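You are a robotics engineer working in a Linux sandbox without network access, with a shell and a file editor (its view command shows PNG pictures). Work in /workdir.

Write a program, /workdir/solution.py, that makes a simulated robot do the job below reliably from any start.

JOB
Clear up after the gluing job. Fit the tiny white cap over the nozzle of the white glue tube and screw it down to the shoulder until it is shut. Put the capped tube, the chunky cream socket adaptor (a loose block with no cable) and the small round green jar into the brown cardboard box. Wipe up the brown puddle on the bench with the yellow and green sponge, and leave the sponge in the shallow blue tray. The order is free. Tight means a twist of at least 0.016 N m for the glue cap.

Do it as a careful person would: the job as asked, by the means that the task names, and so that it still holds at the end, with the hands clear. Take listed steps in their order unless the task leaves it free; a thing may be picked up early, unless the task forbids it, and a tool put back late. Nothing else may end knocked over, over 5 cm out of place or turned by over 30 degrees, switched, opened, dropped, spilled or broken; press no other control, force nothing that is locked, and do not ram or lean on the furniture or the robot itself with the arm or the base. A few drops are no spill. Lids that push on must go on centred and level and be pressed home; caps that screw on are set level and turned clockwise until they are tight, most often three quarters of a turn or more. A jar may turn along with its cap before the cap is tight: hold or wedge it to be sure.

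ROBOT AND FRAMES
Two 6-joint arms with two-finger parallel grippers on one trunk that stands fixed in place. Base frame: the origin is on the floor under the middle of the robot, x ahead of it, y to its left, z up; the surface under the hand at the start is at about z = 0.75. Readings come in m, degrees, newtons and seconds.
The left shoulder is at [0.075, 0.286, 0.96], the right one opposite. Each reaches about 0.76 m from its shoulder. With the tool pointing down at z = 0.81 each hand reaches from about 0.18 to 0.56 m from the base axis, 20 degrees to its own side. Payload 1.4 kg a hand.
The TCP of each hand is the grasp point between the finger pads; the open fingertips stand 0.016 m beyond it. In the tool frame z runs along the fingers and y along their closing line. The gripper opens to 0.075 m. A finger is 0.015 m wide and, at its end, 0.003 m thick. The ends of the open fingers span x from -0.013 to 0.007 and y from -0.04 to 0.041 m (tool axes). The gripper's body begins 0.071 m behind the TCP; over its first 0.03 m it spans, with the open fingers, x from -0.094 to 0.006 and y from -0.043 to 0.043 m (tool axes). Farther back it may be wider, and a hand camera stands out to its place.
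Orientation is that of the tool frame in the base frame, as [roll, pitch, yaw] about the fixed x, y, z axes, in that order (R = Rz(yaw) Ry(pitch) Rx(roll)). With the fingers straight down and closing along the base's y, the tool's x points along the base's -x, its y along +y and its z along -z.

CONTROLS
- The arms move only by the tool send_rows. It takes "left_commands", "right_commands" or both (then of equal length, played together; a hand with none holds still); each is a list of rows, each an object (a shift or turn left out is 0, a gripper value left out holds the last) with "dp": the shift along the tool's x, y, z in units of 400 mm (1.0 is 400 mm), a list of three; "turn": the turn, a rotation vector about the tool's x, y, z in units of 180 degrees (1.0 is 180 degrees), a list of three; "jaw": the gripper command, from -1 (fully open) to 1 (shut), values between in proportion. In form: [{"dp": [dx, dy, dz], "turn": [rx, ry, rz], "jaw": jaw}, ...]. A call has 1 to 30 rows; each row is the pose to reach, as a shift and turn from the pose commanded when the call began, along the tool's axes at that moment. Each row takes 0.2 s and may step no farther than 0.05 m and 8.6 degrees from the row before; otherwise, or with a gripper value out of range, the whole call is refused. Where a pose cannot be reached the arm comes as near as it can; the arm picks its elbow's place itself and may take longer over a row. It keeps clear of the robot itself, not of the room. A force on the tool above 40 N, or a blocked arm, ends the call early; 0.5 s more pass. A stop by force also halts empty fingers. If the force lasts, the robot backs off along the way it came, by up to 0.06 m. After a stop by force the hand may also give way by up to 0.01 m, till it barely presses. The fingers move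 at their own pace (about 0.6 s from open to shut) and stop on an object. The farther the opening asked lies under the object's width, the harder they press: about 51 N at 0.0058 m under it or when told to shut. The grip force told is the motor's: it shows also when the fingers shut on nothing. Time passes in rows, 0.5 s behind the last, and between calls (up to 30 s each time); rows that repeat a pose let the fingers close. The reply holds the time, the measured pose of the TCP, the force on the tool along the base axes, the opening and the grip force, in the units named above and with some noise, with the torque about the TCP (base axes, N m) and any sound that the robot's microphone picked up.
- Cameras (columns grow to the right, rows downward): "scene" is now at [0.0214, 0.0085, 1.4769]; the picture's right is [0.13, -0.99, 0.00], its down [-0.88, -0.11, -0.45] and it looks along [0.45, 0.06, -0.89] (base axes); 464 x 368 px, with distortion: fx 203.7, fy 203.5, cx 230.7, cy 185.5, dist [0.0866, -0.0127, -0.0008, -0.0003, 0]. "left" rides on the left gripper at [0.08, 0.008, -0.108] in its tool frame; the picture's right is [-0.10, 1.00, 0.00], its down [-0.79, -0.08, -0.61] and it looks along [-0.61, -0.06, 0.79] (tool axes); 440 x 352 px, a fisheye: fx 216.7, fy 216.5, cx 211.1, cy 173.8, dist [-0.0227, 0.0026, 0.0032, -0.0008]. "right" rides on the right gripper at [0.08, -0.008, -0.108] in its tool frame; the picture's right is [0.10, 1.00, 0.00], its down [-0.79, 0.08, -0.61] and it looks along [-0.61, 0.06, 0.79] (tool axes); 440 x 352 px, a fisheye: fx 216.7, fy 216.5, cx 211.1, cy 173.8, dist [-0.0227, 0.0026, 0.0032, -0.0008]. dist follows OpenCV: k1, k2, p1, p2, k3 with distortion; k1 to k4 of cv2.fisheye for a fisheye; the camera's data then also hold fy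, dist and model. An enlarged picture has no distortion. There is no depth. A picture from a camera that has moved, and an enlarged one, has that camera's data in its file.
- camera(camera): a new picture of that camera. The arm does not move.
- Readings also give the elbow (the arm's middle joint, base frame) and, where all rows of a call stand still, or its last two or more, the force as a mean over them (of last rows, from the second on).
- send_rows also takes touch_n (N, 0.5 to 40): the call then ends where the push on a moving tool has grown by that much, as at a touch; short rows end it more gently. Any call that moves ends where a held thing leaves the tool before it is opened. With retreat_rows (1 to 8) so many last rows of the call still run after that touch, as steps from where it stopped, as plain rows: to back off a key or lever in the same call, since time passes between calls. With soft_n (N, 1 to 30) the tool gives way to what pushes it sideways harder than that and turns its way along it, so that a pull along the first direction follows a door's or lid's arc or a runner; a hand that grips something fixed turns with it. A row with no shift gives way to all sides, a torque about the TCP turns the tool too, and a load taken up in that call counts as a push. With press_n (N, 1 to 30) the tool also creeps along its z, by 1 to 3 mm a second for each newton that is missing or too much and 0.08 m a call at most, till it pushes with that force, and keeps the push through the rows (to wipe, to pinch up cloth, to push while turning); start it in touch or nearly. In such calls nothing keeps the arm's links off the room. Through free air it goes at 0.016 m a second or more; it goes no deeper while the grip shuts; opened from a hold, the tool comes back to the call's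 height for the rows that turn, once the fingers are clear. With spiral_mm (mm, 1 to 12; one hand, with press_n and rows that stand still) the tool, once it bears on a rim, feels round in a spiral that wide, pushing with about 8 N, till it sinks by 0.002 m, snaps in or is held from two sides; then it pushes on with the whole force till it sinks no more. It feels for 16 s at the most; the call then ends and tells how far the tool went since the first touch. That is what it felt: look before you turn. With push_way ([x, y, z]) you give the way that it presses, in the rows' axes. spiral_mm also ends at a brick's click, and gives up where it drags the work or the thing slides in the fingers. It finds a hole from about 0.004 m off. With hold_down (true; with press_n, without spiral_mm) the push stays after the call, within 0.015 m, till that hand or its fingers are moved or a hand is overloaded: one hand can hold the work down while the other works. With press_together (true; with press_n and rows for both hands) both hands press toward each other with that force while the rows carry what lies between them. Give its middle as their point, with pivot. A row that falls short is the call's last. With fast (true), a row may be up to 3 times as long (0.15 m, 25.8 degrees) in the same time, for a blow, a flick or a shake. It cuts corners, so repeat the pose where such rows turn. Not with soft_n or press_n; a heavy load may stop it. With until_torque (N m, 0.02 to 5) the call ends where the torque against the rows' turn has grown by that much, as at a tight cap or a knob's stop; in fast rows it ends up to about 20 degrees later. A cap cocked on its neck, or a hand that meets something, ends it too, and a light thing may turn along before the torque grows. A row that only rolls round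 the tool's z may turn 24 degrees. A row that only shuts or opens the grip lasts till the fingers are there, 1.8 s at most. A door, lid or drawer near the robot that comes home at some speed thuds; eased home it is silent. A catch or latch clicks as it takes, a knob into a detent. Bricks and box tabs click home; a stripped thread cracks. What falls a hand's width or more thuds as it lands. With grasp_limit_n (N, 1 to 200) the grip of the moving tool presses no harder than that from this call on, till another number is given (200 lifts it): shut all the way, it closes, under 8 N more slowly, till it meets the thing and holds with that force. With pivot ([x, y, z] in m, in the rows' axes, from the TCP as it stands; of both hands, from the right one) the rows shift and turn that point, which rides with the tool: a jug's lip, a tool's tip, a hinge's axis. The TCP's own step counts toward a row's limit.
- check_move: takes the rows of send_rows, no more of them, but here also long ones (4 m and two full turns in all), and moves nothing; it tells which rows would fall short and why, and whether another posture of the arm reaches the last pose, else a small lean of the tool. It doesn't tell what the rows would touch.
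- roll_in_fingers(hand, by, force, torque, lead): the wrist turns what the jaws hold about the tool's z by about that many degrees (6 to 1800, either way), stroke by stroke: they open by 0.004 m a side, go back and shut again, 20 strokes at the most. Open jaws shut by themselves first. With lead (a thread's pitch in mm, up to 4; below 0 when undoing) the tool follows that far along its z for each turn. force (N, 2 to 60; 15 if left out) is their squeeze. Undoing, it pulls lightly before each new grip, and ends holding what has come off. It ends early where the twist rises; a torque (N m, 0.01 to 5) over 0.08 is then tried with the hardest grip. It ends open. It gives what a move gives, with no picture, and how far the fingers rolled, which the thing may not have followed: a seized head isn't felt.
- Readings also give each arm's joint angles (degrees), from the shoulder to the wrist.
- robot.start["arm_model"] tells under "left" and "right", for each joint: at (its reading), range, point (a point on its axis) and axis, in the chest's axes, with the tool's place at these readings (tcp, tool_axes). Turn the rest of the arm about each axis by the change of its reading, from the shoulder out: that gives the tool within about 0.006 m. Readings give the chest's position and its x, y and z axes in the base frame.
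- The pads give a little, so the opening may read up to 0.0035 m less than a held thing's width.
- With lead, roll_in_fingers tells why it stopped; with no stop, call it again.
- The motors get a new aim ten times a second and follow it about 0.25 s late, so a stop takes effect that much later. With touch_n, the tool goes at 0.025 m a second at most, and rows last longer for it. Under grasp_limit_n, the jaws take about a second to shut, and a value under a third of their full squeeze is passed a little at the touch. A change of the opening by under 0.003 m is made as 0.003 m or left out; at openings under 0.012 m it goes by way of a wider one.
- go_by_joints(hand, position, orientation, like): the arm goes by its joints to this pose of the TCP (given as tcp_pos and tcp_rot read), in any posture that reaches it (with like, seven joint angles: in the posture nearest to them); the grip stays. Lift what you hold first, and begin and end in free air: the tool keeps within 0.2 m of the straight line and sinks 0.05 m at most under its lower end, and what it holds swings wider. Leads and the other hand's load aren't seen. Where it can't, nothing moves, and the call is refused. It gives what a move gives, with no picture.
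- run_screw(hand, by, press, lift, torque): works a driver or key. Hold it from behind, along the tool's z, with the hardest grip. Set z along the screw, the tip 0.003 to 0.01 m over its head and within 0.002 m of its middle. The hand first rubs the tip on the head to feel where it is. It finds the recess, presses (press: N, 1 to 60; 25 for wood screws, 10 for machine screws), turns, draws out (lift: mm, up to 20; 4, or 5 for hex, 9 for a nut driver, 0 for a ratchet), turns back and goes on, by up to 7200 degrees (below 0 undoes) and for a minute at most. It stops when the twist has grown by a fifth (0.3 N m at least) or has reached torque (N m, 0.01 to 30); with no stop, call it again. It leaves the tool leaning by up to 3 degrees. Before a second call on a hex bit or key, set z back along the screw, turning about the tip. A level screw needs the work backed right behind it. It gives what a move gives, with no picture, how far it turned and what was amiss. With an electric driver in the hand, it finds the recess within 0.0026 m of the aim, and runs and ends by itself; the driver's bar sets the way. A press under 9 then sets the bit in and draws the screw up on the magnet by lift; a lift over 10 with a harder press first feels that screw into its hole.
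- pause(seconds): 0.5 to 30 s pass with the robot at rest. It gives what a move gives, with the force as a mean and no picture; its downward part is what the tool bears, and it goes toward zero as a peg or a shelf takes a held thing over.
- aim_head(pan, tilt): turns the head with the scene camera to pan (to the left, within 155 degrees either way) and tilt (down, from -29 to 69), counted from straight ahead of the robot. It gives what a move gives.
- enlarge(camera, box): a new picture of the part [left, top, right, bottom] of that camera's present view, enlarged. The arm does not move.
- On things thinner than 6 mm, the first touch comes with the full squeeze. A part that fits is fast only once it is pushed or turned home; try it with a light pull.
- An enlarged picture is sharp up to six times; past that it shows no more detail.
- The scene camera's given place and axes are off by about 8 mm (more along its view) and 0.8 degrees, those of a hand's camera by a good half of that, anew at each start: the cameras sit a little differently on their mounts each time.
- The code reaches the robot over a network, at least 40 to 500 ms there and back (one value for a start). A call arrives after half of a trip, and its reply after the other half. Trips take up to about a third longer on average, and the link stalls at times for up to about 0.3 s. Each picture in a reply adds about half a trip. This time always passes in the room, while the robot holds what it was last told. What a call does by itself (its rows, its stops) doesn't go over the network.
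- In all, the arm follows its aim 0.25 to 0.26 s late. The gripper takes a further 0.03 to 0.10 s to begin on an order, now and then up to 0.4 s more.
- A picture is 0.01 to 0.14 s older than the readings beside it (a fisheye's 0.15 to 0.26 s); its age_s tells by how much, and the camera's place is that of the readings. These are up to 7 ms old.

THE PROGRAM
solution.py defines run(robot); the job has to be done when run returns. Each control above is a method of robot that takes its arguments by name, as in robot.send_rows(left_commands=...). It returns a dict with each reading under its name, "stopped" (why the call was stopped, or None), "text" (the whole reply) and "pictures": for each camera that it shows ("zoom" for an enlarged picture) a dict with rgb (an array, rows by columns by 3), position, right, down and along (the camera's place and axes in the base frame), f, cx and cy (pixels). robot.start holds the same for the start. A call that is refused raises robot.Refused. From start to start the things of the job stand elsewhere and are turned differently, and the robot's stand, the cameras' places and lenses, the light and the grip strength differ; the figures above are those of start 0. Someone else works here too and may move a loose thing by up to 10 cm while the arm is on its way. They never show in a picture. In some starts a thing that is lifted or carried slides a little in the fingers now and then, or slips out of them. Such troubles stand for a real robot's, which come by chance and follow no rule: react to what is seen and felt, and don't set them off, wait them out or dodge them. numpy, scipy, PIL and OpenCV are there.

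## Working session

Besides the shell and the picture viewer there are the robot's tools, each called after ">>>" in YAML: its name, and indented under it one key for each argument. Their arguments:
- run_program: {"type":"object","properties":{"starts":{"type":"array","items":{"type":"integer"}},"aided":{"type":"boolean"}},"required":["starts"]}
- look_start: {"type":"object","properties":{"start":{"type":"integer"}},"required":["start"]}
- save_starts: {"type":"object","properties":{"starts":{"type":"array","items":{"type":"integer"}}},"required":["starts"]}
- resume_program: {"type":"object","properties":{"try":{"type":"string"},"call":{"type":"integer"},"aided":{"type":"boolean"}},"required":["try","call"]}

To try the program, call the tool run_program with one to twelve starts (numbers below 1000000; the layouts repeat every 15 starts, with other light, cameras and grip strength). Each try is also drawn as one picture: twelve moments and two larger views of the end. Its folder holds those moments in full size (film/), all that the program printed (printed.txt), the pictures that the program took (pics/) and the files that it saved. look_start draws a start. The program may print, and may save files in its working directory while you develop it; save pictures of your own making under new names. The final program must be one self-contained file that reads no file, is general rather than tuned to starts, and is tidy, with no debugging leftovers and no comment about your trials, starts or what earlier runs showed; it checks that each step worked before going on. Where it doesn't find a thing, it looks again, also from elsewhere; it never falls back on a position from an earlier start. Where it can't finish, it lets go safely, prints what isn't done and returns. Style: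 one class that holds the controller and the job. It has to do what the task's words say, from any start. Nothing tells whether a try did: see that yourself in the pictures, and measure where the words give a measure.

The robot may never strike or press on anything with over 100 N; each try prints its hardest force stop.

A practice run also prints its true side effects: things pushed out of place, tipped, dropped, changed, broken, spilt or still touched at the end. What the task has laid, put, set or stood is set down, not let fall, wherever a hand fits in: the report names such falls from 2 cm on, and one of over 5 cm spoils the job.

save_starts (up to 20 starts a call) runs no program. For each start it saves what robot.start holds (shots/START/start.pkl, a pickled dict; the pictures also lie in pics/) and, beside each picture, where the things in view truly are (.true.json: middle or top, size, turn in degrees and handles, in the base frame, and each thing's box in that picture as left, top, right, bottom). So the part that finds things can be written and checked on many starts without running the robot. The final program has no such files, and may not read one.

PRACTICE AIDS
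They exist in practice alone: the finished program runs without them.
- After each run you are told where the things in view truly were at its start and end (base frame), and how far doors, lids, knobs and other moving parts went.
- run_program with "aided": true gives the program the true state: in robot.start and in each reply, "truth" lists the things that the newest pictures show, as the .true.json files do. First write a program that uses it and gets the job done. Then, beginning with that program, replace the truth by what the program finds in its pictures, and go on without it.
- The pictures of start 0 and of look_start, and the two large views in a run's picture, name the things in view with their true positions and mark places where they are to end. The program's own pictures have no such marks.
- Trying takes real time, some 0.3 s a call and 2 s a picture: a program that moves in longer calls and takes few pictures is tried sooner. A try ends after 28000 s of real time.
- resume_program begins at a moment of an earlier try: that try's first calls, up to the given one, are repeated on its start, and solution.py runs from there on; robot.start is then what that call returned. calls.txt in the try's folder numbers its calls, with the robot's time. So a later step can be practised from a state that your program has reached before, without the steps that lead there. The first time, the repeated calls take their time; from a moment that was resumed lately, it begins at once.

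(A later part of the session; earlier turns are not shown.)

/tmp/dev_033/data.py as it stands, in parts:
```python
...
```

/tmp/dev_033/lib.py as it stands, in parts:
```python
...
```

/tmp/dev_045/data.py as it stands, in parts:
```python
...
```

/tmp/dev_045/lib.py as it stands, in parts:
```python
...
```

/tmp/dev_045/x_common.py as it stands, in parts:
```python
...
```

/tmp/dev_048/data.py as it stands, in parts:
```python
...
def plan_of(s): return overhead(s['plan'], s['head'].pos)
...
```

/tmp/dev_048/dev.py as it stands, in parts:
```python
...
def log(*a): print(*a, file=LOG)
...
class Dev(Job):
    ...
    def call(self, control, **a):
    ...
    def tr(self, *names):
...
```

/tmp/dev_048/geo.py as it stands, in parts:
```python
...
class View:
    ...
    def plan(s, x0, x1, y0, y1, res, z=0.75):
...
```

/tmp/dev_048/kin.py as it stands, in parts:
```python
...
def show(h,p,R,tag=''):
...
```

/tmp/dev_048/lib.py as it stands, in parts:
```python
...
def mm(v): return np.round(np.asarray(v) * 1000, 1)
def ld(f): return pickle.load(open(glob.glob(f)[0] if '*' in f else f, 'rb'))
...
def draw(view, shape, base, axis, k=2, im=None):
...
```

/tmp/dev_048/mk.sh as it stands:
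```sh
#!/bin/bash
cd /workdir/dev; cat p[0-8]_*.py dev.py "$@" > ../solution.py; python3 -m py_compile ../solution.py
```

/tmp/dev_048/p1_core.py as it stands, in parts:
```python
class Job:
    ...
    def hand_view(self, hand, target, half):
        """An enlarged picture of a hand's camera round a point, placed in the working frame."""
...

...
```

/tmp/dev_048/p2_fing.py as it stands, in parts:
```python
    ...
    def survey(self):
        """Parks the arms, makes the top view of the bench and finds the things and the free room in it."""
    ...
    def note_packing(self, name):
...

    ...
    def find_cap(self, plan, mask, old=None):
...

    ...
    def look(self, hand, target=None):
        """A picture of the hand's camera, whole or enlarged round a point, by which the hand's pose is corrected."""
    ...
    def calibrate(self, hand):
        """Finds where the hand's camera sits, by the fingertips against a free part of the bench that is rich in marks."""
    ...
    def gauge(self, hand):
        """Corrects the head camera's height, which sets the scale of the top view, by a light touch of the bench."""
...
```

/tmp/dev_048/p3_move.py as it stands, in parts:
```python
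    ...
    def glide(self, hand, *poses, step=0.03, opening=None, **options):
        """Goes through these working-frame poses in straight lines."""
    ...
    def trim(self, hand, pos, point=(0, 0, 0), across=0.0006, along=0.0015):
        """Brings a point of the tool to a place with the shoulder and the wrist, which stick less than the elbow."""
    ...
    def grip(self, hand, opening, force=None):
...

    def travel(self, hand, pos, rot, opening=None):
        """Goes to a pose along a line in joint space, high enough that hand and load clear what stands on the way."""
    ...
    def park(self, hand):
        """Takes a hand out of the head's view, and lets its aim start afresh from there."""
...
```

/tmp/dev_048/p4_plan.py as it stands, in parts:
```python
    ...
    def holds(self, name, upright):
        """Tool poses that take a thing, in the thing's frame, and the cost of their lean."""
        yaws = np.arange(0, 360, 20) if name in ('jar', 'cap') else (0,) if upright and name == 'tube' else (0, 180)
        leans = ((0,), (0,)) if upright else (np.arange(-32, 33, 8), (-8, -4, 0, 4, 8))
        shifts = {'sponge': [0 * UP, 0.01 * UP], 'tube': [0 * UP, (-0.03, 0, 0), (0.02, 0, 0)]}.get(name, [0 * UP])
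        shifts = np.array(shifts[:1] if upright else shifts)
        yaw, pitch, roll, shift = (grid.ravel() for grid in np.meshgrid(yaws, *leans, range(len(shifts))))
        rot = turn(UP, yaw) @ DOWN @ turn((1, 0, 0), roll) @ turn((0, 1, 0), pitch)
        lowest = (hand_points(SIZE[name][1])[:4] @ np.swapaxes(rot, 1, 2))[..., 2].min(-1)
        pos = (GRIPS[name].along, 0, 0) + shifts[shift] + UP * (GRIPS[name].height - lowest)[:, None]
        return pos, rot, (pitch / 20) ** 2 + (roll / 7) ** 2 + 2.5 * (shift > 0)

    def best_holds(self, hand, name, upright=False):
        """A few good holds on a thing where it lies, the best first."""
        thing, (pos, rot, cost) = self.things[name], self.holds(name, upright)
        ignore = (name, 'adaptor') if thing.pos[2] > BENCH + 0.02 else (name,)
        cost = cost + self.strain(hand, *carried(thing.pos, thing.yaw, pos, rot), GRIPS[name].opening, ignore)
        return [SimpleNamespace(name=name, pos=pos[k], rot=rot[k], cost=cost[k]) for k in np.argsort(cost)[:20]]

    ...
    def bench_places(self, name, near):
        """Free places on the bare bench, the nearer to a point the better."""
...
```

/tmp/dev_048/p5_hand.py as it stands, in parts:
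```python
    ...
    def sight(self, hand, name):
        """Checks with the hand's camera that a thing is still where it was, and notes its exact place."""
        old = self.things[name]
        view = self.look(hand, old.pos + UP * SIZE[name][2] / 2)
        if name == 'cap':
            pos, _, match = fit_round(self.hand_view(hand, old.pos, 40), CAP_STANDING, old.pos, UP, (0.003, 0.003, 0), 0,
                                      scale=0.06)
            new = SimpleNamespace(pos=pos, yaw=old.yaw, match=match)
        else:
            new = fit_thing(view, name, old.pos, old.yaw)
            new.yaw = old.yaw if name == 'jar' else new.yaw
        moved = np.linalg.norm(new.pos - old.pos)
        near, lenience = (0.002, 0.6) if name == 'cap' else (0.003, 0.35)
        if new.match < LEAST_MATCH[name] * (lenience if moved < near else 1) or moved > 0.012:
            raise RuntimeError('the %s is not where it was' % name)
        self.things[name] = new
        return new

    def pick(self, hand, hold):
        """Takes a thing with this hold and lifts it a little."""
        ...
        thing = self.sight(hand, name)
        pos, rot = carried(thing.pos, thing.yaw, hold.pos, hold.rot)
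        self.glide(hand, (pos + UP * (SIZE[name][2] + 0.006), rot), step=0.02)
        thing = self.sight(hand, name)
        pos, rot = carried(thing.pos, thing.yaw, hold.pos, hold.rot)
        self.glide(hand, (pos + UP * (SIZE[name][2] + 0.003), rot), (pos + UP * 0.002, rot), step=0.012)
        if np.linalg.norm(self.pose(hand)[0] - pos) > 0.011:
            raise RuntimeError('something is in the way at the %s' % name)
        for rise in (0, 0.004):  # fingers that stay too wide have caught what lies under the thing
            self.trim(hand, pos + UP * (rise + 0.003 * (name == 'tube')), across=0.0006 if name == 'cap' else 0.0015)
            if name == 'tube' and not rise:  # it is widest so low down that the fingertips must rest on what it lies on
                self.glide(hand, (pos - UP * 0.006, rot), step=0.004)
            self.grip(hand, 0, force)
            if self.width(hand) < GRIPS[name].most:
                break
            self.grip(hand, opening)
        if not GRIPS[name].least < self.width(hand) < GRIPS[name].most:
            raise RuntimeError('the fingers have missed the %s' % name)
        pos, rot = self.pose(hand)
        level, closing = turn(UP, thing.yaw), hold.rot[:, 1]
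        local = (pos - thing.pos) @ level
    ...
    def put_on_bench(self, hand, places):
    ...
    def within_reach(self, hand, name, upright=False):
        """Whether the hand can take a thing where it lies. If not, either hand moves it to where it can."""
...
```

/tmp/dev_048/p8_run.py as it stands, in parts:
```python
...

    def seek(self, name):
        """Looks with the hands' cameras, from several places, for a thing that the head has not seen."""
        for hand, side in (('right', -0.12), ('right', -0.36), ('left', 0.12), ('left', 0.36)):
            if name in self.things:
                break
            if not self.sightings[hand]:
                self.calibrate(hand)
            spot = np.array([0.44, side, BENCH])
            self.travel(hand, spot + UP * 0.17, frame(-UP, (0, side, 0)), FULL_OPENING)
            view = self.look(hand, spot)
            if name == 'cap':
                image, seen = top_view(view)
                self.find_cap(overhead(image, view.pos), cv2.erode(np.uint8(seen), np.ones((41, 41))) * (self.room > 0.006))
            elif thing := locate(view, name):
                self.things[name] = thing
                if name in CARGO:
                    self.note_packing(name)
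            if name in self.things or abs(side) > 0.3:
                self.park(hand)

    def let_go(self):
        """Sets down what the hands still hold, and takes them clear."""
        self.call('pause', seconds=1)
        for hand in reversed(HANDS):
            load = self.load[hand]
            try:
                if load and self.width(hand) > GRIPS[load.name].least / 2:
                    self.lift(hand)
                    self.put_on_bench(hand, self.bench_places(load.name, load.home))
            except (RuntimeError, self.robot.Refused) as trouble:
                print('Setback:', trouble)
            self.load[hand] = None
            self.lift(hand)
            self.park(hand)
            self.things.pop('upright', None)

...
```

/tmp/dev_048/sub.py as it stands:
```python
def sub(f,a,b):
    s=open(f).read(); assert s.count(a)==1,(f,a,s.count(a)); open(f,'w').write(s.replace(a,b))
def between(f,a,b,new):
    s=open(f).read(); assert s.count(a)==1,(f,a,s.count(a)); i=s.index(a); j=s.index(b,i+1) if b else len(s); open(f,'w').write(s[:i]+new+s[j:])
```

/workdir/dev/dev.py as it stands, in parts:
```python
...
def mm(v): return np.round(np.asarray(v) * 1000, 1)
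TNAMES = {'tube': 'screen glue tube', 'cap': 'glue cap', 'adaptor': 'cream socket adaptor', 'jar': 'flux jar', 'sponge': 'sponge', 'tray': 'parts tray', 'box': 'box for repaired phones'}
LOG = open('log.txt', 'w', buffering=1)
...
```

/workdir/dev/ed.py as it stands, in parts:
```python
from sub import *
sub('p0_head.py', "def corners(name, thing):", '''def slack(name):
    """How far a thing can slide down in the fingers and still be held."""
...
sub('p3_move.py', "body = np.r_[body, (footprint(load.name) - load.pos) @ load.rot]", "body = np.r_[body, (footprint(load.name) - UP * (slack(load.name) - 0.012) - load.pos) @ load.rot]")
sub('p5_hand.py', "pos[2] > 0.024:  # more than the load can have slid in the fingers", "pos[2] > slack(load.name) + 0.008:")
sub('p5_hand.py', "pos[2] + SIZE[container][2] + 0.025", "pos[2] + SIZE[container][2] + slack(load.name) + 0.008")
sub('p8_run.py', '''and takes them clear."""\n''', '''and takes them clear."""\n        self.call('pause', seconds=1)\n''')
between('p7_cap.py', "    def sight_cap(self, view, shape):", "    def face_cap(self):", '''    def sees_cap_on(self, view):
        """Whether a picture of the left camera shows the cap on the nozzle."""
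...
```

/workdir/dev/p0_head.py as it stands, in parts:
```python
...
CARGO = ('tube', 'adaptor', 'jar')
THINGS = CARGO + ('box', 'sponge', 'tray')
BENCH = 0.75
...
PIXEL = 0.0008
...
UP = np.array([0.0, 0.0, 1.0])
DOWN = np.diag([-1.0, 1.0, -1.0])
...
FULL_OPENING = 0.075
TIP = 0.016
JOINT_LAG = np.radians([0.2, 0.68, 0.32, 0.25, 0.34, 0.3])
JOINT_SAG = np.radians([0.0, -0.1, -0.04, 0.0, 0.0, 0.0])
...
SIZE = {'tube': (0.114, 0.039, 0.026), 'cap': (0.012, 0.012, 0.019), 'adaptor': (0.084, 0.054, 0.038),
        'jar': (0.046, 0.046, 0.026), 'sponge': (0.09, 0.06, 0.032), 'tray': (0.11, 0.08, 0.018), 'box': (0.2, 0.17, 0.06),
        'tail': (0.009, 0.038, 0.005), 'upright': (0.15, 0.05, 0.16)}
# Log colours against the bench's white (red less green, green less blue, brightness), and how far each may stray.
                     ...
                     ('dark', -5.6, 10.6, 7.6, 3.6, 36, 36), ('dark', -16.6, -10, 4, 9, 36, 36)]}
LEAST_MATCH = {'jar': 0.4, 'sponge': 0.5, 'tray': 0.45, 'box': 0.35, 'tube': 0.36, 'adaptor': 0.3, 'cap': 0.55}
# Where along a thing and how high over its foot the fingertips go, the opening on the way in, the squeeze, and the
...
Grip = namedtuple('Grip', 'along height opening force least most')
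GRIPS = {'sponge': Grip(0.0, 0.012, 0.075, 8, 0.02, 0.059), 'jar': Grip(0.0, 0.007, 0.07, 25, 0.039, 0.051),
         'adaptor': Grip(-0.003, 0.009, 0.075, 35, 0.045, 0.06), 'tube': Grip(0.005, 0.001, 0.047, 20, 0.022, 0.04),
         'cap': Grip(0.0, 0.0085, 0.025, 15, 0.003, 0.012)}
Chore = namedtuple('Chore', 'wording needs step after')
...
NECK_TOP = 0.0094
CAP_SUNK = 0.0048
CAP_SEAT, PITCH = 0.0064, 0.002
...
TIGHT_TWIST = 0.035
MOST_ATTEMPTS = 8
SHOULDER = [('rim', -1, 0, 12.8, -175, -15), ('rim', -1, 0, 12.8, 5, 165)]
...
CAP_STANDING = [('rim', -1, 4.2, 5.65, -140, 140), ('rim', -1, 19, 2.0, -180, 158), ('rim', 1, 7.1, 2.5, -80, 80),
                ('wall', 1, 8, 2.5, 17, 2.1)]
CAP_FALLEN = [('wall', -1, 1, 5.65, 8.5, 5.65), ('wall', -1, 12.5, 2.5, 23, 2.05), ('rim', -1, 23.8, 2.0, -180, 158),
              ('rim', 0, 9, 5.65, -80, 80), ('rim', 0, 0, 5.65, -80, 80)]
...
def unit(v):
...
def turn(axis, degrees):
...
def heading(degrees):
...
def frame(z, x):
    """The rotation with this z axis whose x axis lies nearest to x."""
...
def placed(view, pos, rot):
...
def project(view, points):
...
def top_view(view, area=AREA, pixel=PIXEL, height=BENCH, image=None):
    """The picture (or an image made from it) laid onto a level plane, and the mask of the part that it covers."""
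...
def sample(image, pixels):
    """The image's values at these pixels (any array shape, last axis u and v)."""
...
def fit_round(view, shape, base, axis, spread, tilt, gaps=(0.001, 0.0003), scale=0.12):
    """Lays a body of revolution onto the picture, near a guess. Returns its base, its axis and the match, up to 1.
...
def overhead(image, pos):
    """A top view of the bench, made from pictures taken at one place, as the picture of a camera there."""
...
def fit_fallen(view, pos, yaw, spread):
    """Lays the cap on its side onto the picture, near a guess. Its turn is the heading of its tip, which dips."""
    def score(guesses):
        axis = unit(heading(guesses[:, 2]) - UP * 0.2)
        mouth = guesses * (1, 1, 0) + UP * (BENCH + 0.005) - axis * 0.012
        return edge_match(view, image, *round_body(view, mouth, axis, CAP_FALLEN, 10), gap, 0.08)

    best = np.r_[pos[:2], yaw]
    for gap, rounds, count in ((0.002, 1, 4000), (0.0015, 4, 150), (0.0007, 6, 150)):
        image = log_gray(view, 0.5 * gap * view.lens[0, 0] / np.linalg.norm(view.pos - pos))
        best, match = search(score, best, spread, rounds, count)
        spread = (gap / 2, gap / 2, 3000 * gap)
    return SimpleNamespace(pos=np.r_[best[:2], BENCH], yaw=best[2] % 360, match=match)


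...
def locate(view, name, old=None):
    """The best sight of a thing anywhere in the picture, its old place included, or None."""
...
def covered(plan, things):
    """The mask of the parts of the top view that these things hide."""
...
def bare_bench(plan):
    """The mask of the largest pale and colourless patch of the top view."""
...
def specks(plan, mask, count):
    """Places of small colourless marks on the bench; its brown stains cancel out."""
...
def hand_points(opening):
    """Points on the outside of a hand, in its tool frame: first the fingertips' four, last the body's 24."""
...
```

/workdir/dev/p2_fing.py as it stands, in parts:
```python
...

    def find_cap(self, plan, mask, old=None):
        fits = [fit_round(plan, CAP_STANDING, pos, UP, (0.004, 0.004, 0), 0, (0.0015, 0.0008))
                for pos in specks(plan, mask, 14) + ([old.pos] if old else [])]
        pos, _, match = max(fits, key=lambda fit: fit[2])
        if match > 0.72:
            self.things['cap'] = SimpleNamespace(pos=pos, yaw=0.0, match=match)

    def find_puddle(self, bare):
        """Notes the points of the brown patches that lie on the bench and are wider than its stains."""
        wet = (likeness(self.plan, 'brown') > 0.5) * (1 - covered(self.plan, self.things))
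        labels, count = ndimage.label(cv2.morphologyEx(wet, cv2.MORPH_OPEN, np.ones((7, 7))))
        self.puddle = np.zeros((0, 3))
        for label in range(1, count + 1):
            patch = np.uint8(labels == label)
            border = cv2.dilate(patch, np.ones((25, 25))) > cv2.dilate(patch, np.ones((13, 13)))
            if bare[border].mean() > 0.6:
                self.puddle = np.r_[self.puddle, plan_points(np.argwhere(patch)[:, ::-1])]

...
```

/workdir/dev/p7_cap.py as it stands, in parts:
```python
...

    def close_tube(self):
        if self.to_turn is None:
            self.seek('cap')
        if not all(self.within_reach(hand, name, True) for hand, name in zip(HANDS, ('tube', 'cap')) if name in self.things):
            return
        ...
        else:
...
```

```bash
cd /workdir/dev; cat > q.py <<'E'
from sub import *
sub('p0_head.py', """    return SimpleNamespace(pos=np.r_[best[:2], BENCH], yaw=best[2] % 360, match=match)
""", """    pos = np.r_[best[:2], BENCH]
    back = sample(image, project(view, [pos + UP * 0.007 + np.linspace(-0.008, 0.008, 9)[:, None] * heading(best[2])]))
    around = sample(image, project(view, [pos + 0.02 * heading(np.arange(0, 360, 10))]))
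    return SimpleNamespace(pos=pos, yaw=best[2] % 360, match=match + min(2 * (back.mean() - np.percentile(around, 75)), 0.08))


def fit_standing(view, pos, spread, gaps, scale):
    pos, _, match = fit_round(view, CAP_STANDING, pos, UP, (spread, spread, 0), 0, gaps, scale)
    return SimpleNamespace(pos=pos, yaw=0.0, match=match)
""")
sub('p0_head.py', "'tail': (0.009, 0.038, 0.005), ", "'tail': (0.009, 0.038, 0.005), 'fallen cap': (0.024, 0.012, 0.012), ")
sub('p0_head.py', "'adaptor': 0.3, 'cap': 0.55}", "'adaptor': 0.3, 'cap': 0.55,\n               'fallen cap': 0.65}")
sub('p0_head.py', "'cap': Grip(0.0, 0.0085, 0.025, 15, 0.003, 0.012)}", "'cap': Grip(0.0, 0.0085, 0.025, 15, 0.003, 0.012), 'fallen cap': Grip(-0.004, 0.001, 0.027, 15, 0.003, 0.012)}")
sub('p0_head.py', "THINGS = ", "CAPS = ('cap', 'fallen cap')\nTHINGS = ")
sub('p0_head.py', "TIP = 0.016\n", "TIP, PAD = 0.016, np.array([0.001, 0.0, 0.012])\n")
sub('p0_head.py', "CAP_SUNK = ", "# A fallen cap is taken with the hand leaning one way and stood up with it leaning the other; it rights itself from there.\nLEAN_TO_TAKE, LEAN_TO_STAND = 36, 47\nCAP_SUNK = ")
between('p2_fing.py', "    def find_cap(", "    def find_puddle", '''    def find_cap(self, plan, mask, old=None):
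        """Notes the cap where it stands or lies on the masked part of a top view, if it does."""
        places = specks(plan, mask, 14) + ([old.pos] if old else [])
        fits = [('cap', fit_standing(plan, pos, 0.004, (0.0015, 0.0008), 0.12)) for pos in places]
        if self.to_turn is None and self.attempts['cap the tube'] + len(self.failures):
            fits += [('fallen cap', fit_fallen(plan, pos, 0, (0.005, 0.005, 180))) for pos in places]
        name, cap = max(fits, key=lambda fit: fit[1].match)
        if cap.match > 0.72:
            self.things[name] = cap

''')
sub('p2_fing.py', "if self.to_turn is None and self.attempts['cap the tube'] + len(self.failures):", "if self.to_turn is None:")
between('p4_plan.py', "        yaws = np.arange(0, 360, 20) if", "    def best_holds", '''        yaws = np.arange(0, 360, 20) if name in ('jar', 'cap') else (0,) if upright else (0, 180)
        lean = LEAN_TO_TAKE if upright and name == 'fallen cap' else 0
        leans = ((0,), (0,)) if upright else (np.arange(-32, 33, 8), (-8, -4, 0, 4, 8))
        shifts = {'sponge': [0 * UP, 0.01 * UP], 'tube': [0 * UP, (-0.03, 0, 0), (0.02, 0, 0)]}.get(name, [0 * UP])
        shifts = np.array(shifts[:1] if upright else shifts)
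        yaw, pitch, roll, shift = (grid.ravel() for grid in np.meshgrid(yaws, *leans, range(len(shifts))))
        rot = turn(UP, yaw) @ DOWN @ turn((1, 0, 0), roll) @ turn((0, 1, 0), pitch + lean)
        lowest = (hand_points(SIZE[name][1])[:4] @ np.swapaxes(rot, 1, 2))[..., 2].min(-1)
        pos = (GRIPS[name].along, 0, 0) + shifts[shift] - rot @ PAD * (1, 1, 0) + UP * (GRIPS[name].height - lowest)[:, None]
        return pos, rot, (pitch / 20) ** 2 + (roll / 7) ** 2 + 2.5 * (shift > 0)

''')
between('p5_hand.py', "        if name == 'cap':\n            pos, _", "        else:\n            new = fit_thing", '''        if name == 'cap':
            new = fit_standing(self.hand_view(hand, old.pos, 40), old.pos, 0.003, (0.001, 0.0003), 0.06)
        elif name == 'fallen cap':
            new = fit_fallen(self.hand_view(hand, old.pos, 45), old.pos, old.yaw, (0.003, 0.003, 8))
''')
sub('p5_hand.py', "(0.002, 0.6) if name == 'cap' else", "(0.002, 0.6) if name in CAPS else")
between('p5_hand.py', "        for rise in (0, 0.004):", "            self.grip(hand, 0, force)", '''        low = GRIPS[name].height < 0.002  # it is widest so low down that the fingertips must rest on what it lies on
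        for rise in (0, 0.004):  # fingers that stay too wide have caught what lies under the thing
            self.trim(hand, pos + UP * (rise + 0.003 * low), across=0.0006 if name in CAPS else 0.0015)
            if low and not rise:
                self.glide(hand, (pos - UP * 0.006, rot), step=0.004)
''')
sub('p7_cap.py', """    def close_tube(self):
        if self.to_turn is None:
            self.seek('cap')
""", '''    def stand_cap_up(self):
        if not self.within_reach('right', 'fallen cap', True):
            return
        self.pick('right', self.best_holds('right', 'fallen cap', True)[0])
        load, tilt = self.load['right'], turn((0, 1, 0), -LEAN_TO_TAKE - LEAN_TO_STAND)
        foot = np.array([-0.003, 0.0, 0.006])  # a little short of it, so that it is set right down
        self.load['right'] = SimpleNamespace(name='cap', pos=tilt @ (load.pos - foot), rot=tilt @ load.rot, home=load.home)
        del self.things['fallen cap']
        self.put_on_bench('right', self.bench_places('cap', load.home))

    def close_tube(self):
        if self.to_turn is None:
            self.seek(*CAPS)
        if 'fallen cap' in self.things:
            return self.stand_cap_up()
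''')
between('p8_run.py', "    def seek(", "    def let_go", '''    def seek(self, name, *aliases):
        """Looks with the hands' cameras, from several places, for a thing that the head has not seen."""
        names = {name, *aliases}
        for hand, side in (('right', -0.12), ('right', -0.36), ('left', 0.12), ('left', 0.36)):
            if names & self.things.keys():
                break
            if not self.sightings[hand]:
                self.calibrate(hand)
            spot = np.array([0.44, side, BENCH])
            self.travel(hand, spot + UP * 0.17, frame(-UP, (0, side, 0)), FULL_OPENING)
            view = self.look(hand, spot)
            if name in CAPS:
                image, seen = top_view(view)
                self.find_cap(overhead(image, view.pos), cv2.erode(np.uint8(seen), np.ones((41, 41))) * (self.room > 0.006))
            elif thing := locate(view, name):
                self.things[name] = thing
                if name in CARGO:
                    self.note_packing(name)
            if names & self.things.keys() or abs(side) > 0.3:
                self.park(hand)

''')
sub('dev.py', """    def seek(self, name):
        known = name in self.things; super().seek(name)""", """    def seek(self, name, *a):
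        known = {name, *a} & self.things.keys(); super().seek(name, *a)""")
sub('dev.py', "TNAMES = {", "TNAMES = {'fallen cap': 'glue cap', ")
sub('p0_head.py', "MOST_ATTEMPTS = 8", "MOST_ATTEMPTS = 12")
E
python3 q.py; cat > e15.py <<'E'
def run(robot):
    job = Dev(robot); rnd = np.random.default_rng(int(job.state['right_tcp_pos'][0] * 1e4))
    job.survey(); job.gauge('right'); job.survey(); job.daring = 11
    for k in range(2):
        if not job.within_reach('right', 'cap', True): job.survey()
        job.pick('right', job.best_holds('right', 'cap', True)[0])
        pos, yaw, cost = job.bench_places('cap', np.array([0.42, -0.1, BENCH]) + rnd.normal(0, 0.04, 3) * (1, 1, 0))
        job.travel('right', pos[0] + UP * 0.08, turn(UP, rnd.uniform(-80, 80)) @ DOWN @ turn((0, 1, 0), -40 if k else 30))
        job.grip('right', 0.04); job.load['right'] = None
        job.call('pause', seconds=2); log('DROPPED')
        for _ in range(5):
            try:
                job.survey(); job.tr('cap')
                if 'fallen cap' not in job.things: break
                job.stand_cap_up()
            except RuntimeError: job.let_go()
        if 'cap' not in job.things: break
E
./mk.sh e15.py; cat sm.py
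```

```text
import sys, glob, re
for pat in sys.argv[1:]:
  for d in sorted(glob.glob('/workdir/runs/%s*' % pat), key=lambda f: (f.split('_start')[0], int(f.split('start')[1]))):
    try: L = open(d + '/log.txt').read()
    except FileNotFoundError: continue
    out = []
    for line in L.split('\n'):
        if line.startswith('PICK'): w = line.split(); out.append('%s:%s%s' % (w[1][0].upper(), w[2][:3], '(%s)' % w[4] if float(w[4]) > 2 else ''))
        elif line.startswith(('SEEK', 'GAUGE')): out.append(line[:40])
        elif line.startswith('SETBACK'): out.append('\n    !!' + re.sub(r"[',]", '', line[8:200]) + '\n   ')
        elif line.startswith('  sight') and float(line.split('q')[-1]) < 0.4: out.append('q' + line.split('q')[-1])
        elif line.startswith('  sight') and max(abs(float(v)) for v in re.search(r'\[(.*)\]', line).group(1).split()) > 20: out.append('moved' + re.sub(' +', ' ', re.search(r'\[.*\]', line).group(0)))
        elif line.startswith('  STAGE') and line.split()[1] in '2345':
            lat = [float(v) for v in re.search(r'lat \[(.*?)\]', line).group(1).split()]; out.append('s%.1f' % sum(v * v for v in lat) ** .5)
        elif line.startswith('  STROKE'): w = line.split(); out.append('w%s:%s%s' % (w[4], w[2], '*' if w[1] == 'True' else ''))
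        elif line.startswith(' |H ') and out and 'None' not in line:
            out[-1] = out[-1].split('/')[0] + '/' + line.split()[1]
        elif 'stopped in row' in line and 'TEXT' in line and 'torque grew' not in line and 'left the tool' not in line: out.append(line[:150])
    q = {}
    for tag, v in re.findall(r'\|(\w+) q(-?[\d.]+)', L): q[tag] = min(q.get(tag, 9), float(v))
    last = [l for l in L.split('\n') if l.startswith('SURVEY')]
    calls = re.findall(r'^#(\d+) (\d+)s', L, re.M)
    print(d.split('/')[-1], calls[-1] if calls else '', ' '.join(out), '| low', {k: v for k, v in q.items() if v < 0.56}, '|', re.sub(r"[',]", '', last[-1][last[-1].index('wet'):]) if last else '')
```

>>> run_program:
  starts: [0,4,6]
  aided: true

```text
start 0: the program ran to its end; ended at 316 s after 175 calls; force stops 0; side effects: sponge was laid on the spill, not wiped over it; picture: runs/049_start0/film.png
truly, at the start (base frame, m): screen glue tube middle [0.5, -0.058, 0.796], turned 89.0 degrees; box for repaired phones middle [0.429, 0.378, 0.78], turned 37.0 degrees; cream socket adaptor middle [0.5, -0.064, 0.769], turned 90.0 degrees; flux jar middle [0.52, 0.07, 0.762], turned 90.0 degrees; sponge middle [0.402, -0.338, 0.766]; parts tray top [0.52, -0.29, 0.751], turned 88.0 degrees; green flux lid middle [0.52, 0.07, 0.771], turned 90.0 degrees; parts tray middle [0.52, -0.29, 0.759], turned 90.0 degrees; yellow screwdriver middle [0.613, -0.178, 0.756], turned 87.0 degrees; hot air heat knob middle [0.569, -0.402, 0.808], turned to -0.0 degrees (shut -120.0, open 120.0); hot air station flex middle [0.613, -0.032, 0.757]; red screwdriver middle [0.636, -0.188, 0.756], turned 98.0 degrees; hot air station plug middle [0.61, 0.2,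 0.783], turned 90.0 degrees; hot air switch middle [0.574, -0.445, 0.807], turned to 12.0 degrees (shut 12.0, open -12.0)
truly, at the end (base frame, m): screen glue tube middle [0.5, -0.058, 0.796], turned 89.0 degrees; box for repaired phones middle [0.429, 0.378, 0.78], turned 37.0 degrees; cream socket adaptor middle [0.5, -0.064, 0.769], turned 90.0 degrees; flux jar middle [0.52, 0.07, 0.762], turned 90.0 degrees; sponge middle [0.402, -0.338, 0.766]; parts tray top [0.52, -0.29, 0.751], turned 88.0 degrees; hot air heat knob middle [0.569, -0.402, 0.808], turned to -0.0 degrees (shut -120.0, open 120.0); parts tray middle [0.52, -0.29, 0.759], turned 90.0 degrees; soldering station plug middle [0.61, 0.491, 0.783], turned 90.0 degrees; black phone charger middle [0.61, 0.394, 0.792], turned 90.0 degrees
truly, parts that move: hot air heat knob turns from -120 (shut) to 120 (open) degrees: -0 at the start, -0 to -0 on the way, -0 at the end; hot air switch turns from 12 (shut) to -12 (open) degrees: 12 at the start, 12 to 12 on the way, 12 at the end

start 4: the program ran to its end; ended at 98 s after 59 calls; force stops 0; side effects: glue/cap on the floor; sponge was laid on the spill, not wiped over it; picture: runs/049_start4/film.png
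truly, at the start (base frame, m): screen glue tube middle [0.5, -0.108, 0.796], turned 89.0 degrees; box for repaired phones middle [0.427, 0.25, 0.78], turned -78.0 degrees; cream socket adaptor middle [0.5, -0.114, 0.769], turned 90.0 degrees; flux jar middle [0.52, 0.02, 0.762], turned 90.0 degrees; sponge middle [0.41, -0.3, 0.766]; parts tray top [0.409, -0.42, 0.751], turned 15.0 degrees; parts tray middle [0.409, -0.42, 0.759], turned 17.0 degrees; green flux lid middle [0.52, 0.02, 0.771], turned 90.0 degrees; hot air heat knob middle [0.569, -0.452, 0.808], turned to -0.0 degrees (shut -120.0, open 120.0); yellow screwdriver middle [0.613, -0.228, 0.756], turned 87.0 degrees; hot air station plug middle [0.61, 0.15, 0.783], turned 90.0 degrees; red screwdriver middle [0.636, -0.238, 0.756], turned 98.0 degrees; hot air station flex middle [0.613, -0.082, 0.757]; hot air station middle [0.645, -0.466, 0.817], turned -90.0 degrees; grey phone battery middle [0.645, 0.0, 0.753], turned 172.0 degrees
truly, at the end (base frame, m): screen glue tube middle [0.5, -0.108, 0.796], turned 89.0 degrees; box for repaired phones middle [0.427, 0.25, 0.78], turned -78.0 degrees; cream socket adaptor middle [0.5, -0.114, 0.769], turned 90.0 degrees; flux jar middle [0.52, 0.02, 0.762], turned 90.0 degrees; sponge middle [0.41, -0.3, 0.766]; parts tray top [0.409, -0.42, 0.751], turned 15.0 degrees; parts tray middle [0.409, -0.42, 0.759], turned 17.0 degrees; hot air heat knob middle [0.569, -0.452, 0.808], turned to -0.0 degrees (shut -120.0, open 120.0); soldering station plug middle [0.61, 0.441, 0.783], turned 90.0 degrees
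truly, parts that move: hot air heat knob turns from -120 (shut) to 120 (open) degrees: -0 at the start, -0 to -0 on the way, -0 at the end; hot air switch turns from 12 (shut) to -12 (open) degrees: 12 at the start, 12 to 12 on the way, 12 at the end

start 6: the program ran to its end; ended at 152 s after 84 calls; force stops 0; side effects: sponge was laid on the spill, not wiped over it; picture: runs/049_start6/film.png
truly, at the start (base frame, m): screen glue tube middle [0.5, -0.059, 0.796], turned 89.0 degrees; box for repaired phones middle [0.424, 0.316, 0.78], turned -52.0 degrees; cream socket adaptor middle [0.5, -0.064, 0.769], turned 90.0 degrees; flux jar middle [0.52, 0.07, 0.762], turned 90.0 degrees; sponge middle [0.408, -0.378, 0.766]; parts tray top [0.506, -0.236, 0.751], turned -173.0 degrees; green flux lid middle [0.52, 0.07, 0.771], turned 90.0 degrees; parts tray middle [0.506, -0.236, 0.759], turned -171.0 degrees; hot air heat knob middle [0.569, -0.402, 0.808], turned to -0.0 degrees (shut -120.0, open 120.0); yellow screwdriver middle [0.613, -0.178, 0.756], turned 87.0 degrees; hot air station plug middle [0.61, 0.2, 0.783], turned 90.0 degrees; hot air station flex middle [0.613, -0.032, 0.757]; red screwdriver middle [0.636, -0.188, 0.756], turned 98.0 degrees; grey phone battery middle [0.645, 0.05, 0.753], turned 172.0 degrees
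truly, at the end (base frame, m): screen glue tube middle [0.508, -0.063, 0.796], turned 91.0 degrees; box for repaired phones middle [0.424, 0.316, 0.78], turned -52.0 degrees; cream socket adaptor middle [0.5, -0.064, 0.769], turned 90.0 degrees; flux jar middle [0.52, 0.07, 0.762], turned 90.0 degrees; sponge middle [0.408, -0.378, 0.766]; parts tray top [0.506, -0.236, 0.751], turned -173.0 degrees; hot air heat knob middle [0.569, -0.402, 0.808], turned to -0.0 degrees (shut -120.0, open 120.0); soldering station plug middle [0.61, 0.491, 0.783], turned 90.0 degrees; black phone charger middle [0.61, 0.394, 0.792], turned 90.0 degrees
truly, parts that move: hot air heat knob turns from -120 (shut) to 120 (open) degrees: -0 at the start, -0 to -0 on the way, -0 at the end; hot air switch turns from 12 (shut) to -12 (open) degrees: 12 at the start, 12 to 12 on the way, 12 at the end
```

```bash
cd /workdir/runs; for s in 0 6; do echo == $s; sed -n '/DROPPED/,$p' 049_start$s/log.txt | grep -E '^(SURVEY|PICK|PUT|SETB|DROP|  truth|  sight)' | sed -E 's/tub .* tra [^ ]+ [^ ]+ [^ ]+//' | cut -c1-150; done; awk '/PICK right fallen/{n++} n==2' 049_start0/log.txt | head -28 | cut -c1-140
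```

```text
== 0
DROPPED
SURVEY #56 18s  ada 493,-68 270 q0.00 fal 330,-127 100 q0.75 wet 5227 packed []
  truth cap [0.335, -0.123, 0.754] yaw -138.0 tilt 101 [0.745, 0.763]
PICK right fallen cap cost 0.0 z [-0.59  0.   -0.81] x [-0.81  0.    0.59]
  sight fallen cap [ 0.  -0.1  0. ] 1.6 q0.94
  sight fallen cap [-0.1 -0.   0. ] 0.6 q0.76
  truth fallen cap [0.335, -0.123, 0.778] yaw -143.0 tilt 101 [0.769, 0.787]
PUT right cap [340. -80. 750.] 0 cost 0.2
SURVEY #85 14s  ada 493,-68 270 q0.00 cap 345,-74 0 q0.86 wet 5198 packed []
  truth cap [0.35, -0.071, 0.76] yaw 19.0 tilt 0 [0.75, 0.769]
PICK right cap cost 0.0 z [ 0.  0. -1.] x [-1.  0.  0.]
  sight cap [ 0.3 -0.   0. ] 0.0 q0.97
  sight cap [0.3 0.1 0. ] 0.0 q0.97
  truth cap [0.35, -0.07, 0.784] yaw 19.0 tilt 1 [0.775, 0.794]
DROPPED
SURVEY #110 13s  ada 493,-68 270 q0.00 fal 326,-79 171 q0.76 wet 5205 packed []
  truth cap [0.328, -0.075, 0.754] yaw 108.0 tilt 101 [0.745, 0.763]
PICK right fallen cap cost 0.3 z [-0.59  0.   -0.81] x [-0.81  0.    0.59]
  sight fallen cap [ 0.4 -0.   0. ] -1.9 q0.93
  sight fallen cap [ 0.5 -0.1  0. ] -0.0 q0.92
  truth fallen cap [0.329, -0.073, 0.78] yaw 127.0 tilt 101 [0.772, 0.788]
PUT right cap [340. -80. 750.] 0 cost 0.1
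SURVEY #141 14s  ada 493,-68 270 q0.00 fal 334,-71 169 q0.78 wet 5223 packed []
  truth cap [0.337, -0.067, 0.754] yaw -71.0 tilt 101 [0.745, 0.763]
PICK right fallen cap cost 0.2 z [-0.59  0.   -0.81] x [-0.81  0.    0.59]
  sight fallen cap [ 0.1 -0.1  0. ] 0.6 q0.96
  sight fallen cap [0.1 0.1 0. ] -0.3 q0.91
  truth fallen cap [0.336, -0.067, 0.779] yaw -86.0 tilt 101 [0.77, 0.788]
PUT right cap [340. -80. 750.] 120 cost 0.0
SURVEY #175 14s  ada 493,-68 270 q0.00 cap 337,-79 0 q0.82 wet 5233 packed []
  truth cap [0.342, -0.075, 0.76] yaw -166.0 tilt 0 [0.75, 0.769]
== 6
DROPPED
SURVEY #55 18s  ada 513,-61 271 q0.00 fal 400,-18 313 q0.88 wet 5108 packed []
  truth cap [0.395, -0.027, 0.754] yaw 73.0 tilt 101 [0.745, 0.763]
PICK right fallen cap cost 0.0 z [ 0.  0. -1.] x [-1.  0.  0.]
  sight fallen cap [0.  0.3 0. ] 0.7 q0.91
  sight fallen cap [ 0.1 -0.4  0. ] 0.4 q0.74
  truth fallen cap [0.396, -0.027, 0.776] yaw 79.0 tilt 101 [0.768, 0.785]
PUT right fallen cap [400. -20. 750.] 150 cost 0.0
SURVEY #84 14s  ada 513,-61 271 q0.00 wet 5081 packed []
  truth cap [0.392, -0.028, 0.754] yaw 25.0 tilt 101 [0.745, 0.763]
PICK right fallen cap cost 0.3 z [-0.59  0.   -0.81] x [-0.81  0.    0.59]
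#111 216s send r 30 at [ 368.7 -153.2  860. ] F [-1.5, -0.3, 2.8] w 0.0402 0.1  
#112 218s send r 5 at [322.9 -79.  834.5] F [0.8, 0.1, 1.7] w 0.0402 0.2  
#113 220s send r 1 at [323.2 -78.5 837.8] F [1.1, 1.8, -0.9] w 0.0282 0.1  
  reg right 467 [-0.9 -4.4 -0.8] change [-2.  -2.2 -1.4] [-0.4 -0.  -0.3]
  sight fallen cap [ 0.4 -0.   0. ] -1.9 q0.93
#117 223s send r 3 at [322.6 -79.7 782.5] F [-1.2, -3.2, 4.7] w 0.0282 0.0  
  reg right 272 [-0.8 -4.2  0.2] change [0.1 0.2 1. ] [ 0.1  0.1 -0.1]
  sight fallen cap [ 0.5 -0.1  0. ] -0.0 q0.92
#121 227s send r 3 at [323.  -80.  765.6] F [-1.9, -2.5, 3.9] w 0.0282 0.1  
#122 228s send r 1 at [322.9 -78.1 768.1] F [0.1, -0.7, -4.5] w 0.0282 0.0  
#123 228s send r 1 at [323.7 -78.1 768.9] F [-0.5, 1.0, -0.8] w 0.0282 0.0  
#124 229s send r 1 at [323.4 -78.6 768.5] F [1.5, 2.1, -1.6] w 0.0282 0.0  
#125 231s send r 3 at [323.8 -78.4 765.1] F [-4.4, -2.5, 7.7] w 0.028 0.1  
#126 233s send r 3 at [324.7 -77.9 765.2] F [-3.7, -1.8, 5.0] w 0.0099 26.3  {'grasp_limit_n': 15}
#127 235s send r 3 at [326.1 -77.9 792.3] F [-0.5, -0.1, -3.8] w 0.0099 25.7  
  truth fallen cap [0.329, -0.073, 0.78] yaw 127.0 tilt 101 [0.772, 0.788]
#128 241s send r 25 at [330.8 -80.2 814.6] F [0.2, -3.5, 1.4] w 0.0099 25.6  
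#129 242s send r 2 at [331.1 -80.7 780.9] F [-1.3, 1.1, 2.5] w 0.0099 26.0  
  reg right 41 [-0.2 -9.3 -0.7] change [-0.1  0.4 -0. ] [0.2 0.4 0. ]
PUT right cap [340. -80. 750.] 0 cost 0.1
#132 245s send r 2 at [330.4 -80.6 770.2] F [-1.3, -0.9, 3.4] w 0.0099 26.2  
#133 246s send r 3 at [337.5 -74.9 766.6] F [-3.5, -3.3, 9.1] w 0.0099 26.0  
#134 248s send r 3 at [337.5 -73.4 766.7] F [-2.6, -1.6, 8.5] w 0.017 0.1  
#135 249s send r 5 at [337.6 -73.6 843.4] F [-0.1, -0.1, -3.4] w 0.017 0.2  
checkpoint 135
#136 255s send r 23 at [ 219.7 -499.8 1002.1] F [-0.4, 2.2, -3.1] w 0.017 0.0  
#137 256s send r 1 at [ 220.4 -500.3 1000. ] F [-1.1, 2.7, 0.6] w 0.017 0.1  
```

View /workdir/runs/049_start6/film.png

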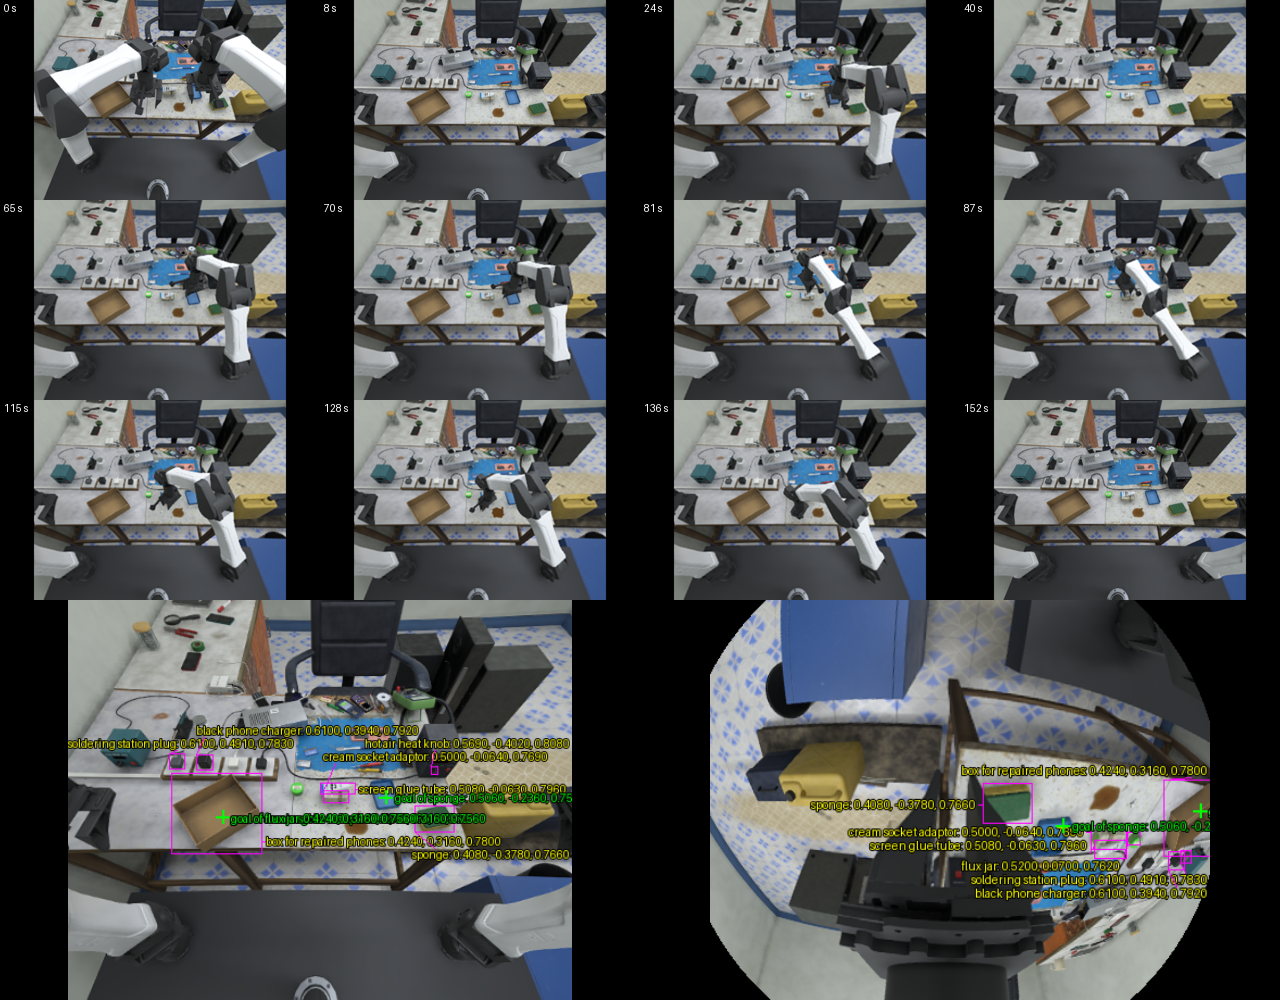

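```bash
cd /workdir/dev; cat > t21.py <<'E'
from data import *
ims = []
for f, p in (('049_start6/k084', (0.397, -0.02)), ('049_start0/k056', (0.33, -0.127)), ('049_start0/k110', (0.326, -0.079)), ('049_start0/k141', (0.334, -0.071)), ('047_start51/k098', (0.476, -0.172))):
    s = ld('/workdir/runs/%s_survey.pkl' % f); plan = plan_of(s); p = np.r_[p, BENCH]; th = {k: v for k, v in s['things'].items() if 'cap' not in k}
    bare = bare_bench(plan) * (1 - covered(plan, th)); room = cv2.distanceTransform(bare, cv2.DIST_L2, 3) * PIXEL
    d = np.linalg.norm(np.array(specks(plan, room > 0.006, 14)) - p, axis=1); b = fit_fallen(plan, p, 0, (0.005, 0.005, 180))
    print(f, d.argmin(), mm(d.min()), mm(b.pos), b.yaw, b.match)
    ax = unit(heading(b.yaw) - UP * 0.2); u = np.int32(project(plan, p))
    c = placed(plan, plan.pos, plan.rot); c.rgb = plan.rgb[u[1] - 30:u[1] + 30, u[0] - 30:u[0] + 30]; c.lens = plan.lens - [[0, 0, u[0] - 30], [0, 0, u[1] - 30], [0, 0, 0]]
    ims.append(draw(c, CAP_FALLEN, b.pos + UP * 0.005 - ax * 0.012, ax, 4))
show(ims, 5)
E
python3 t21.py
```

```text
049_start6/k084 6 7.3 [401.2 -23.7 750. ] 143.43856737975014 0.7163570094108581
049_start0/k056 0 6.7 [ 330.8 -127.9  750. ] 100.42436927353039 0.748979365825653
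049_start0/k110 0 7.6 [326.2 -79.3 750. ] 170.41864562430408 0.7521309059858322
049_start0/k141 0 6.0 [334.9 -71.6 750. ] 168.79928591637525 0.7799399664998055
047_start51/k098 0 5.4 [ 476.8 -172.4  750. ] 224.8756265882568 0.8202303022146225
```

View /tmp/a.png

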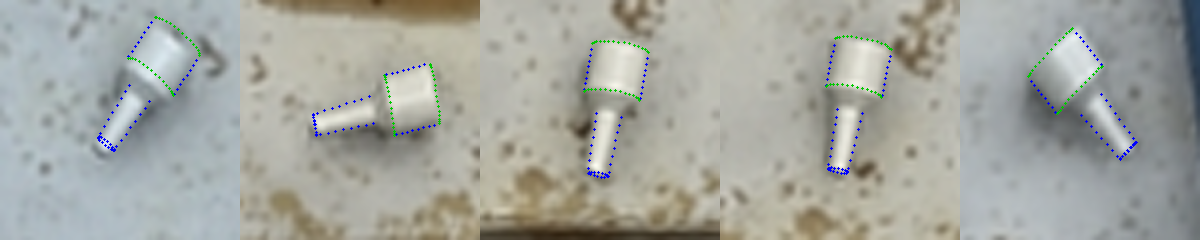

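```bash
cd /workdir/dev; cat > t20.py <<'E'
from data import *
import lib
files = [sorted(glob.glob(d + '/k*_survey.pkl'))[-1] for d in sorted(glob.glob('/workdir/runs/048_start*')) if d[-1] != '4'] + ['/workdir/runs/%s_survey.pkl' % k for k in ('047_start53/k277', '047_start51/k098', '049_start6/k084', '049_start6/k055', '049_start0/k056', '049_start0/k110', '049_start0/k141')]
neg = [sorted(glob.glob(d + '/k*_survey.pkl'))[-1] for d in sorted(glob.glob('/workdir/runs/047_start*')) if d[-2:] not in ('51', '53')]
D = []
for f in files + neg:
    s = ld(f); plan = plan_of(s); th = {k: v for k, v in s['things'].items() if 'cap' not in k}
    bare = bare_bench(plan) * (1 - covered(plan, th)); room = cv2.distanceTransform(bare, cv2.DIST_L2, 3) * PIXEL
    D.append((plan, specks(plan, room > 0.006, 14)))
W1, W2, T, S, M = lib.CAP_FALLEN
for tag, shape in (('now', [W1, W2, T, S, M]), ('notip', [W1, W2, S, M]), ('walls2', [W1, W1, W2, W2, T, S, M]), ('dark', [W1, W2, W2, ('rim', -1, 9, 5.65, -80, 80), ('rim', -1, 0, 5.65, -80, 80)]), ('mix', [W1, W2, W2, T, S, ('rim', -1, 0, 5.65, -80, 80)])):
    lib.CAP_FALLEN = shape; pos, negs = [], []
    for k, (plan, sp) in enumerate(D):
        fits = sorted([fit_fallen(plan, p, 0, (0.005, 0.005, 180)) for p in sp], key=lambda x: -x.match)
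        if k < len(files): pos.append('%.2f@%d' % (fits[0].match, fits[0].yaw)); fits = [x for x in fits if np.linalg.norm(x.pos - fits[0].pos) > 0.02]
        negs.append((round(fits[0].match, 2), *np.int32(mm(fits[0].pos[:2])).tolist()))
    print(tag, *pos, '|', sorted(negs)[-4:])
E
python3 t20.py
```

```text
now 0.93@307 0.94@358 0.97@269 0.96@279 0.96@309 0.93@4 0.97@2 0.87@328 0.82@224 0.72@143 0.88@313 0.75@100 0.76@170 0.78@168 | [(0.68, 505, -539), (0.71, 530, -521), (0.75, 513, -526), (0.78, 515, -522)]
notip 0.94@307 0.96@357 1.01@268 0.98@278 1.01@311 0.94@5 1.02@5 0.85@328 0.99@224 0.88@142 0.87@312 0.90@101 0.91@169 0.90@167 | [(np.float32(0.69), 505, -540), (np.float32(0.73), 514, -528), (0.74, 562, -206), (np.float32(0.8), 508, -517)]
walls2 0.92@307 0.93@358 0.99@269 0.97@279 0.96@309 0.93@3 0.99@2 0.86@328 0.89@223 0.76@142 0.85@312 0.80@102 0.79@166 0.82@168 | [(np.float32(0.72), 505, -540), (0.74, 530, -521), (np.float32(0.79), 513, -526), (0.81, 500, -515)]
dark 0.79@307 0.88@358 0.80@264 0.80@280 0.60@313 0.85@4 0.92@3 0.76@327 0.76@218 0.75@144 0.58@143 0.71@297 0.79@166 0.69@297 | [(np.float32(0.74), 505, -540), (np.float32(0.75), 514, -527), (np.float32(0.75), 517, -545), (np.float32(0.76), 531, -523)]
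mix 0.76@307 0.85@358 0.79@266 0.70@277 0.59@139 0.82@4 0.80@2 0.78@356 0.80@220 0.76@143 0.66@312 0.75@102 0.79@167 0.82@167 | [(0.71, 502, -535), (np.float32(0.72), 505, -540), (0.75, 513, -526), (np.float32(0.75), 531, -522)]
```

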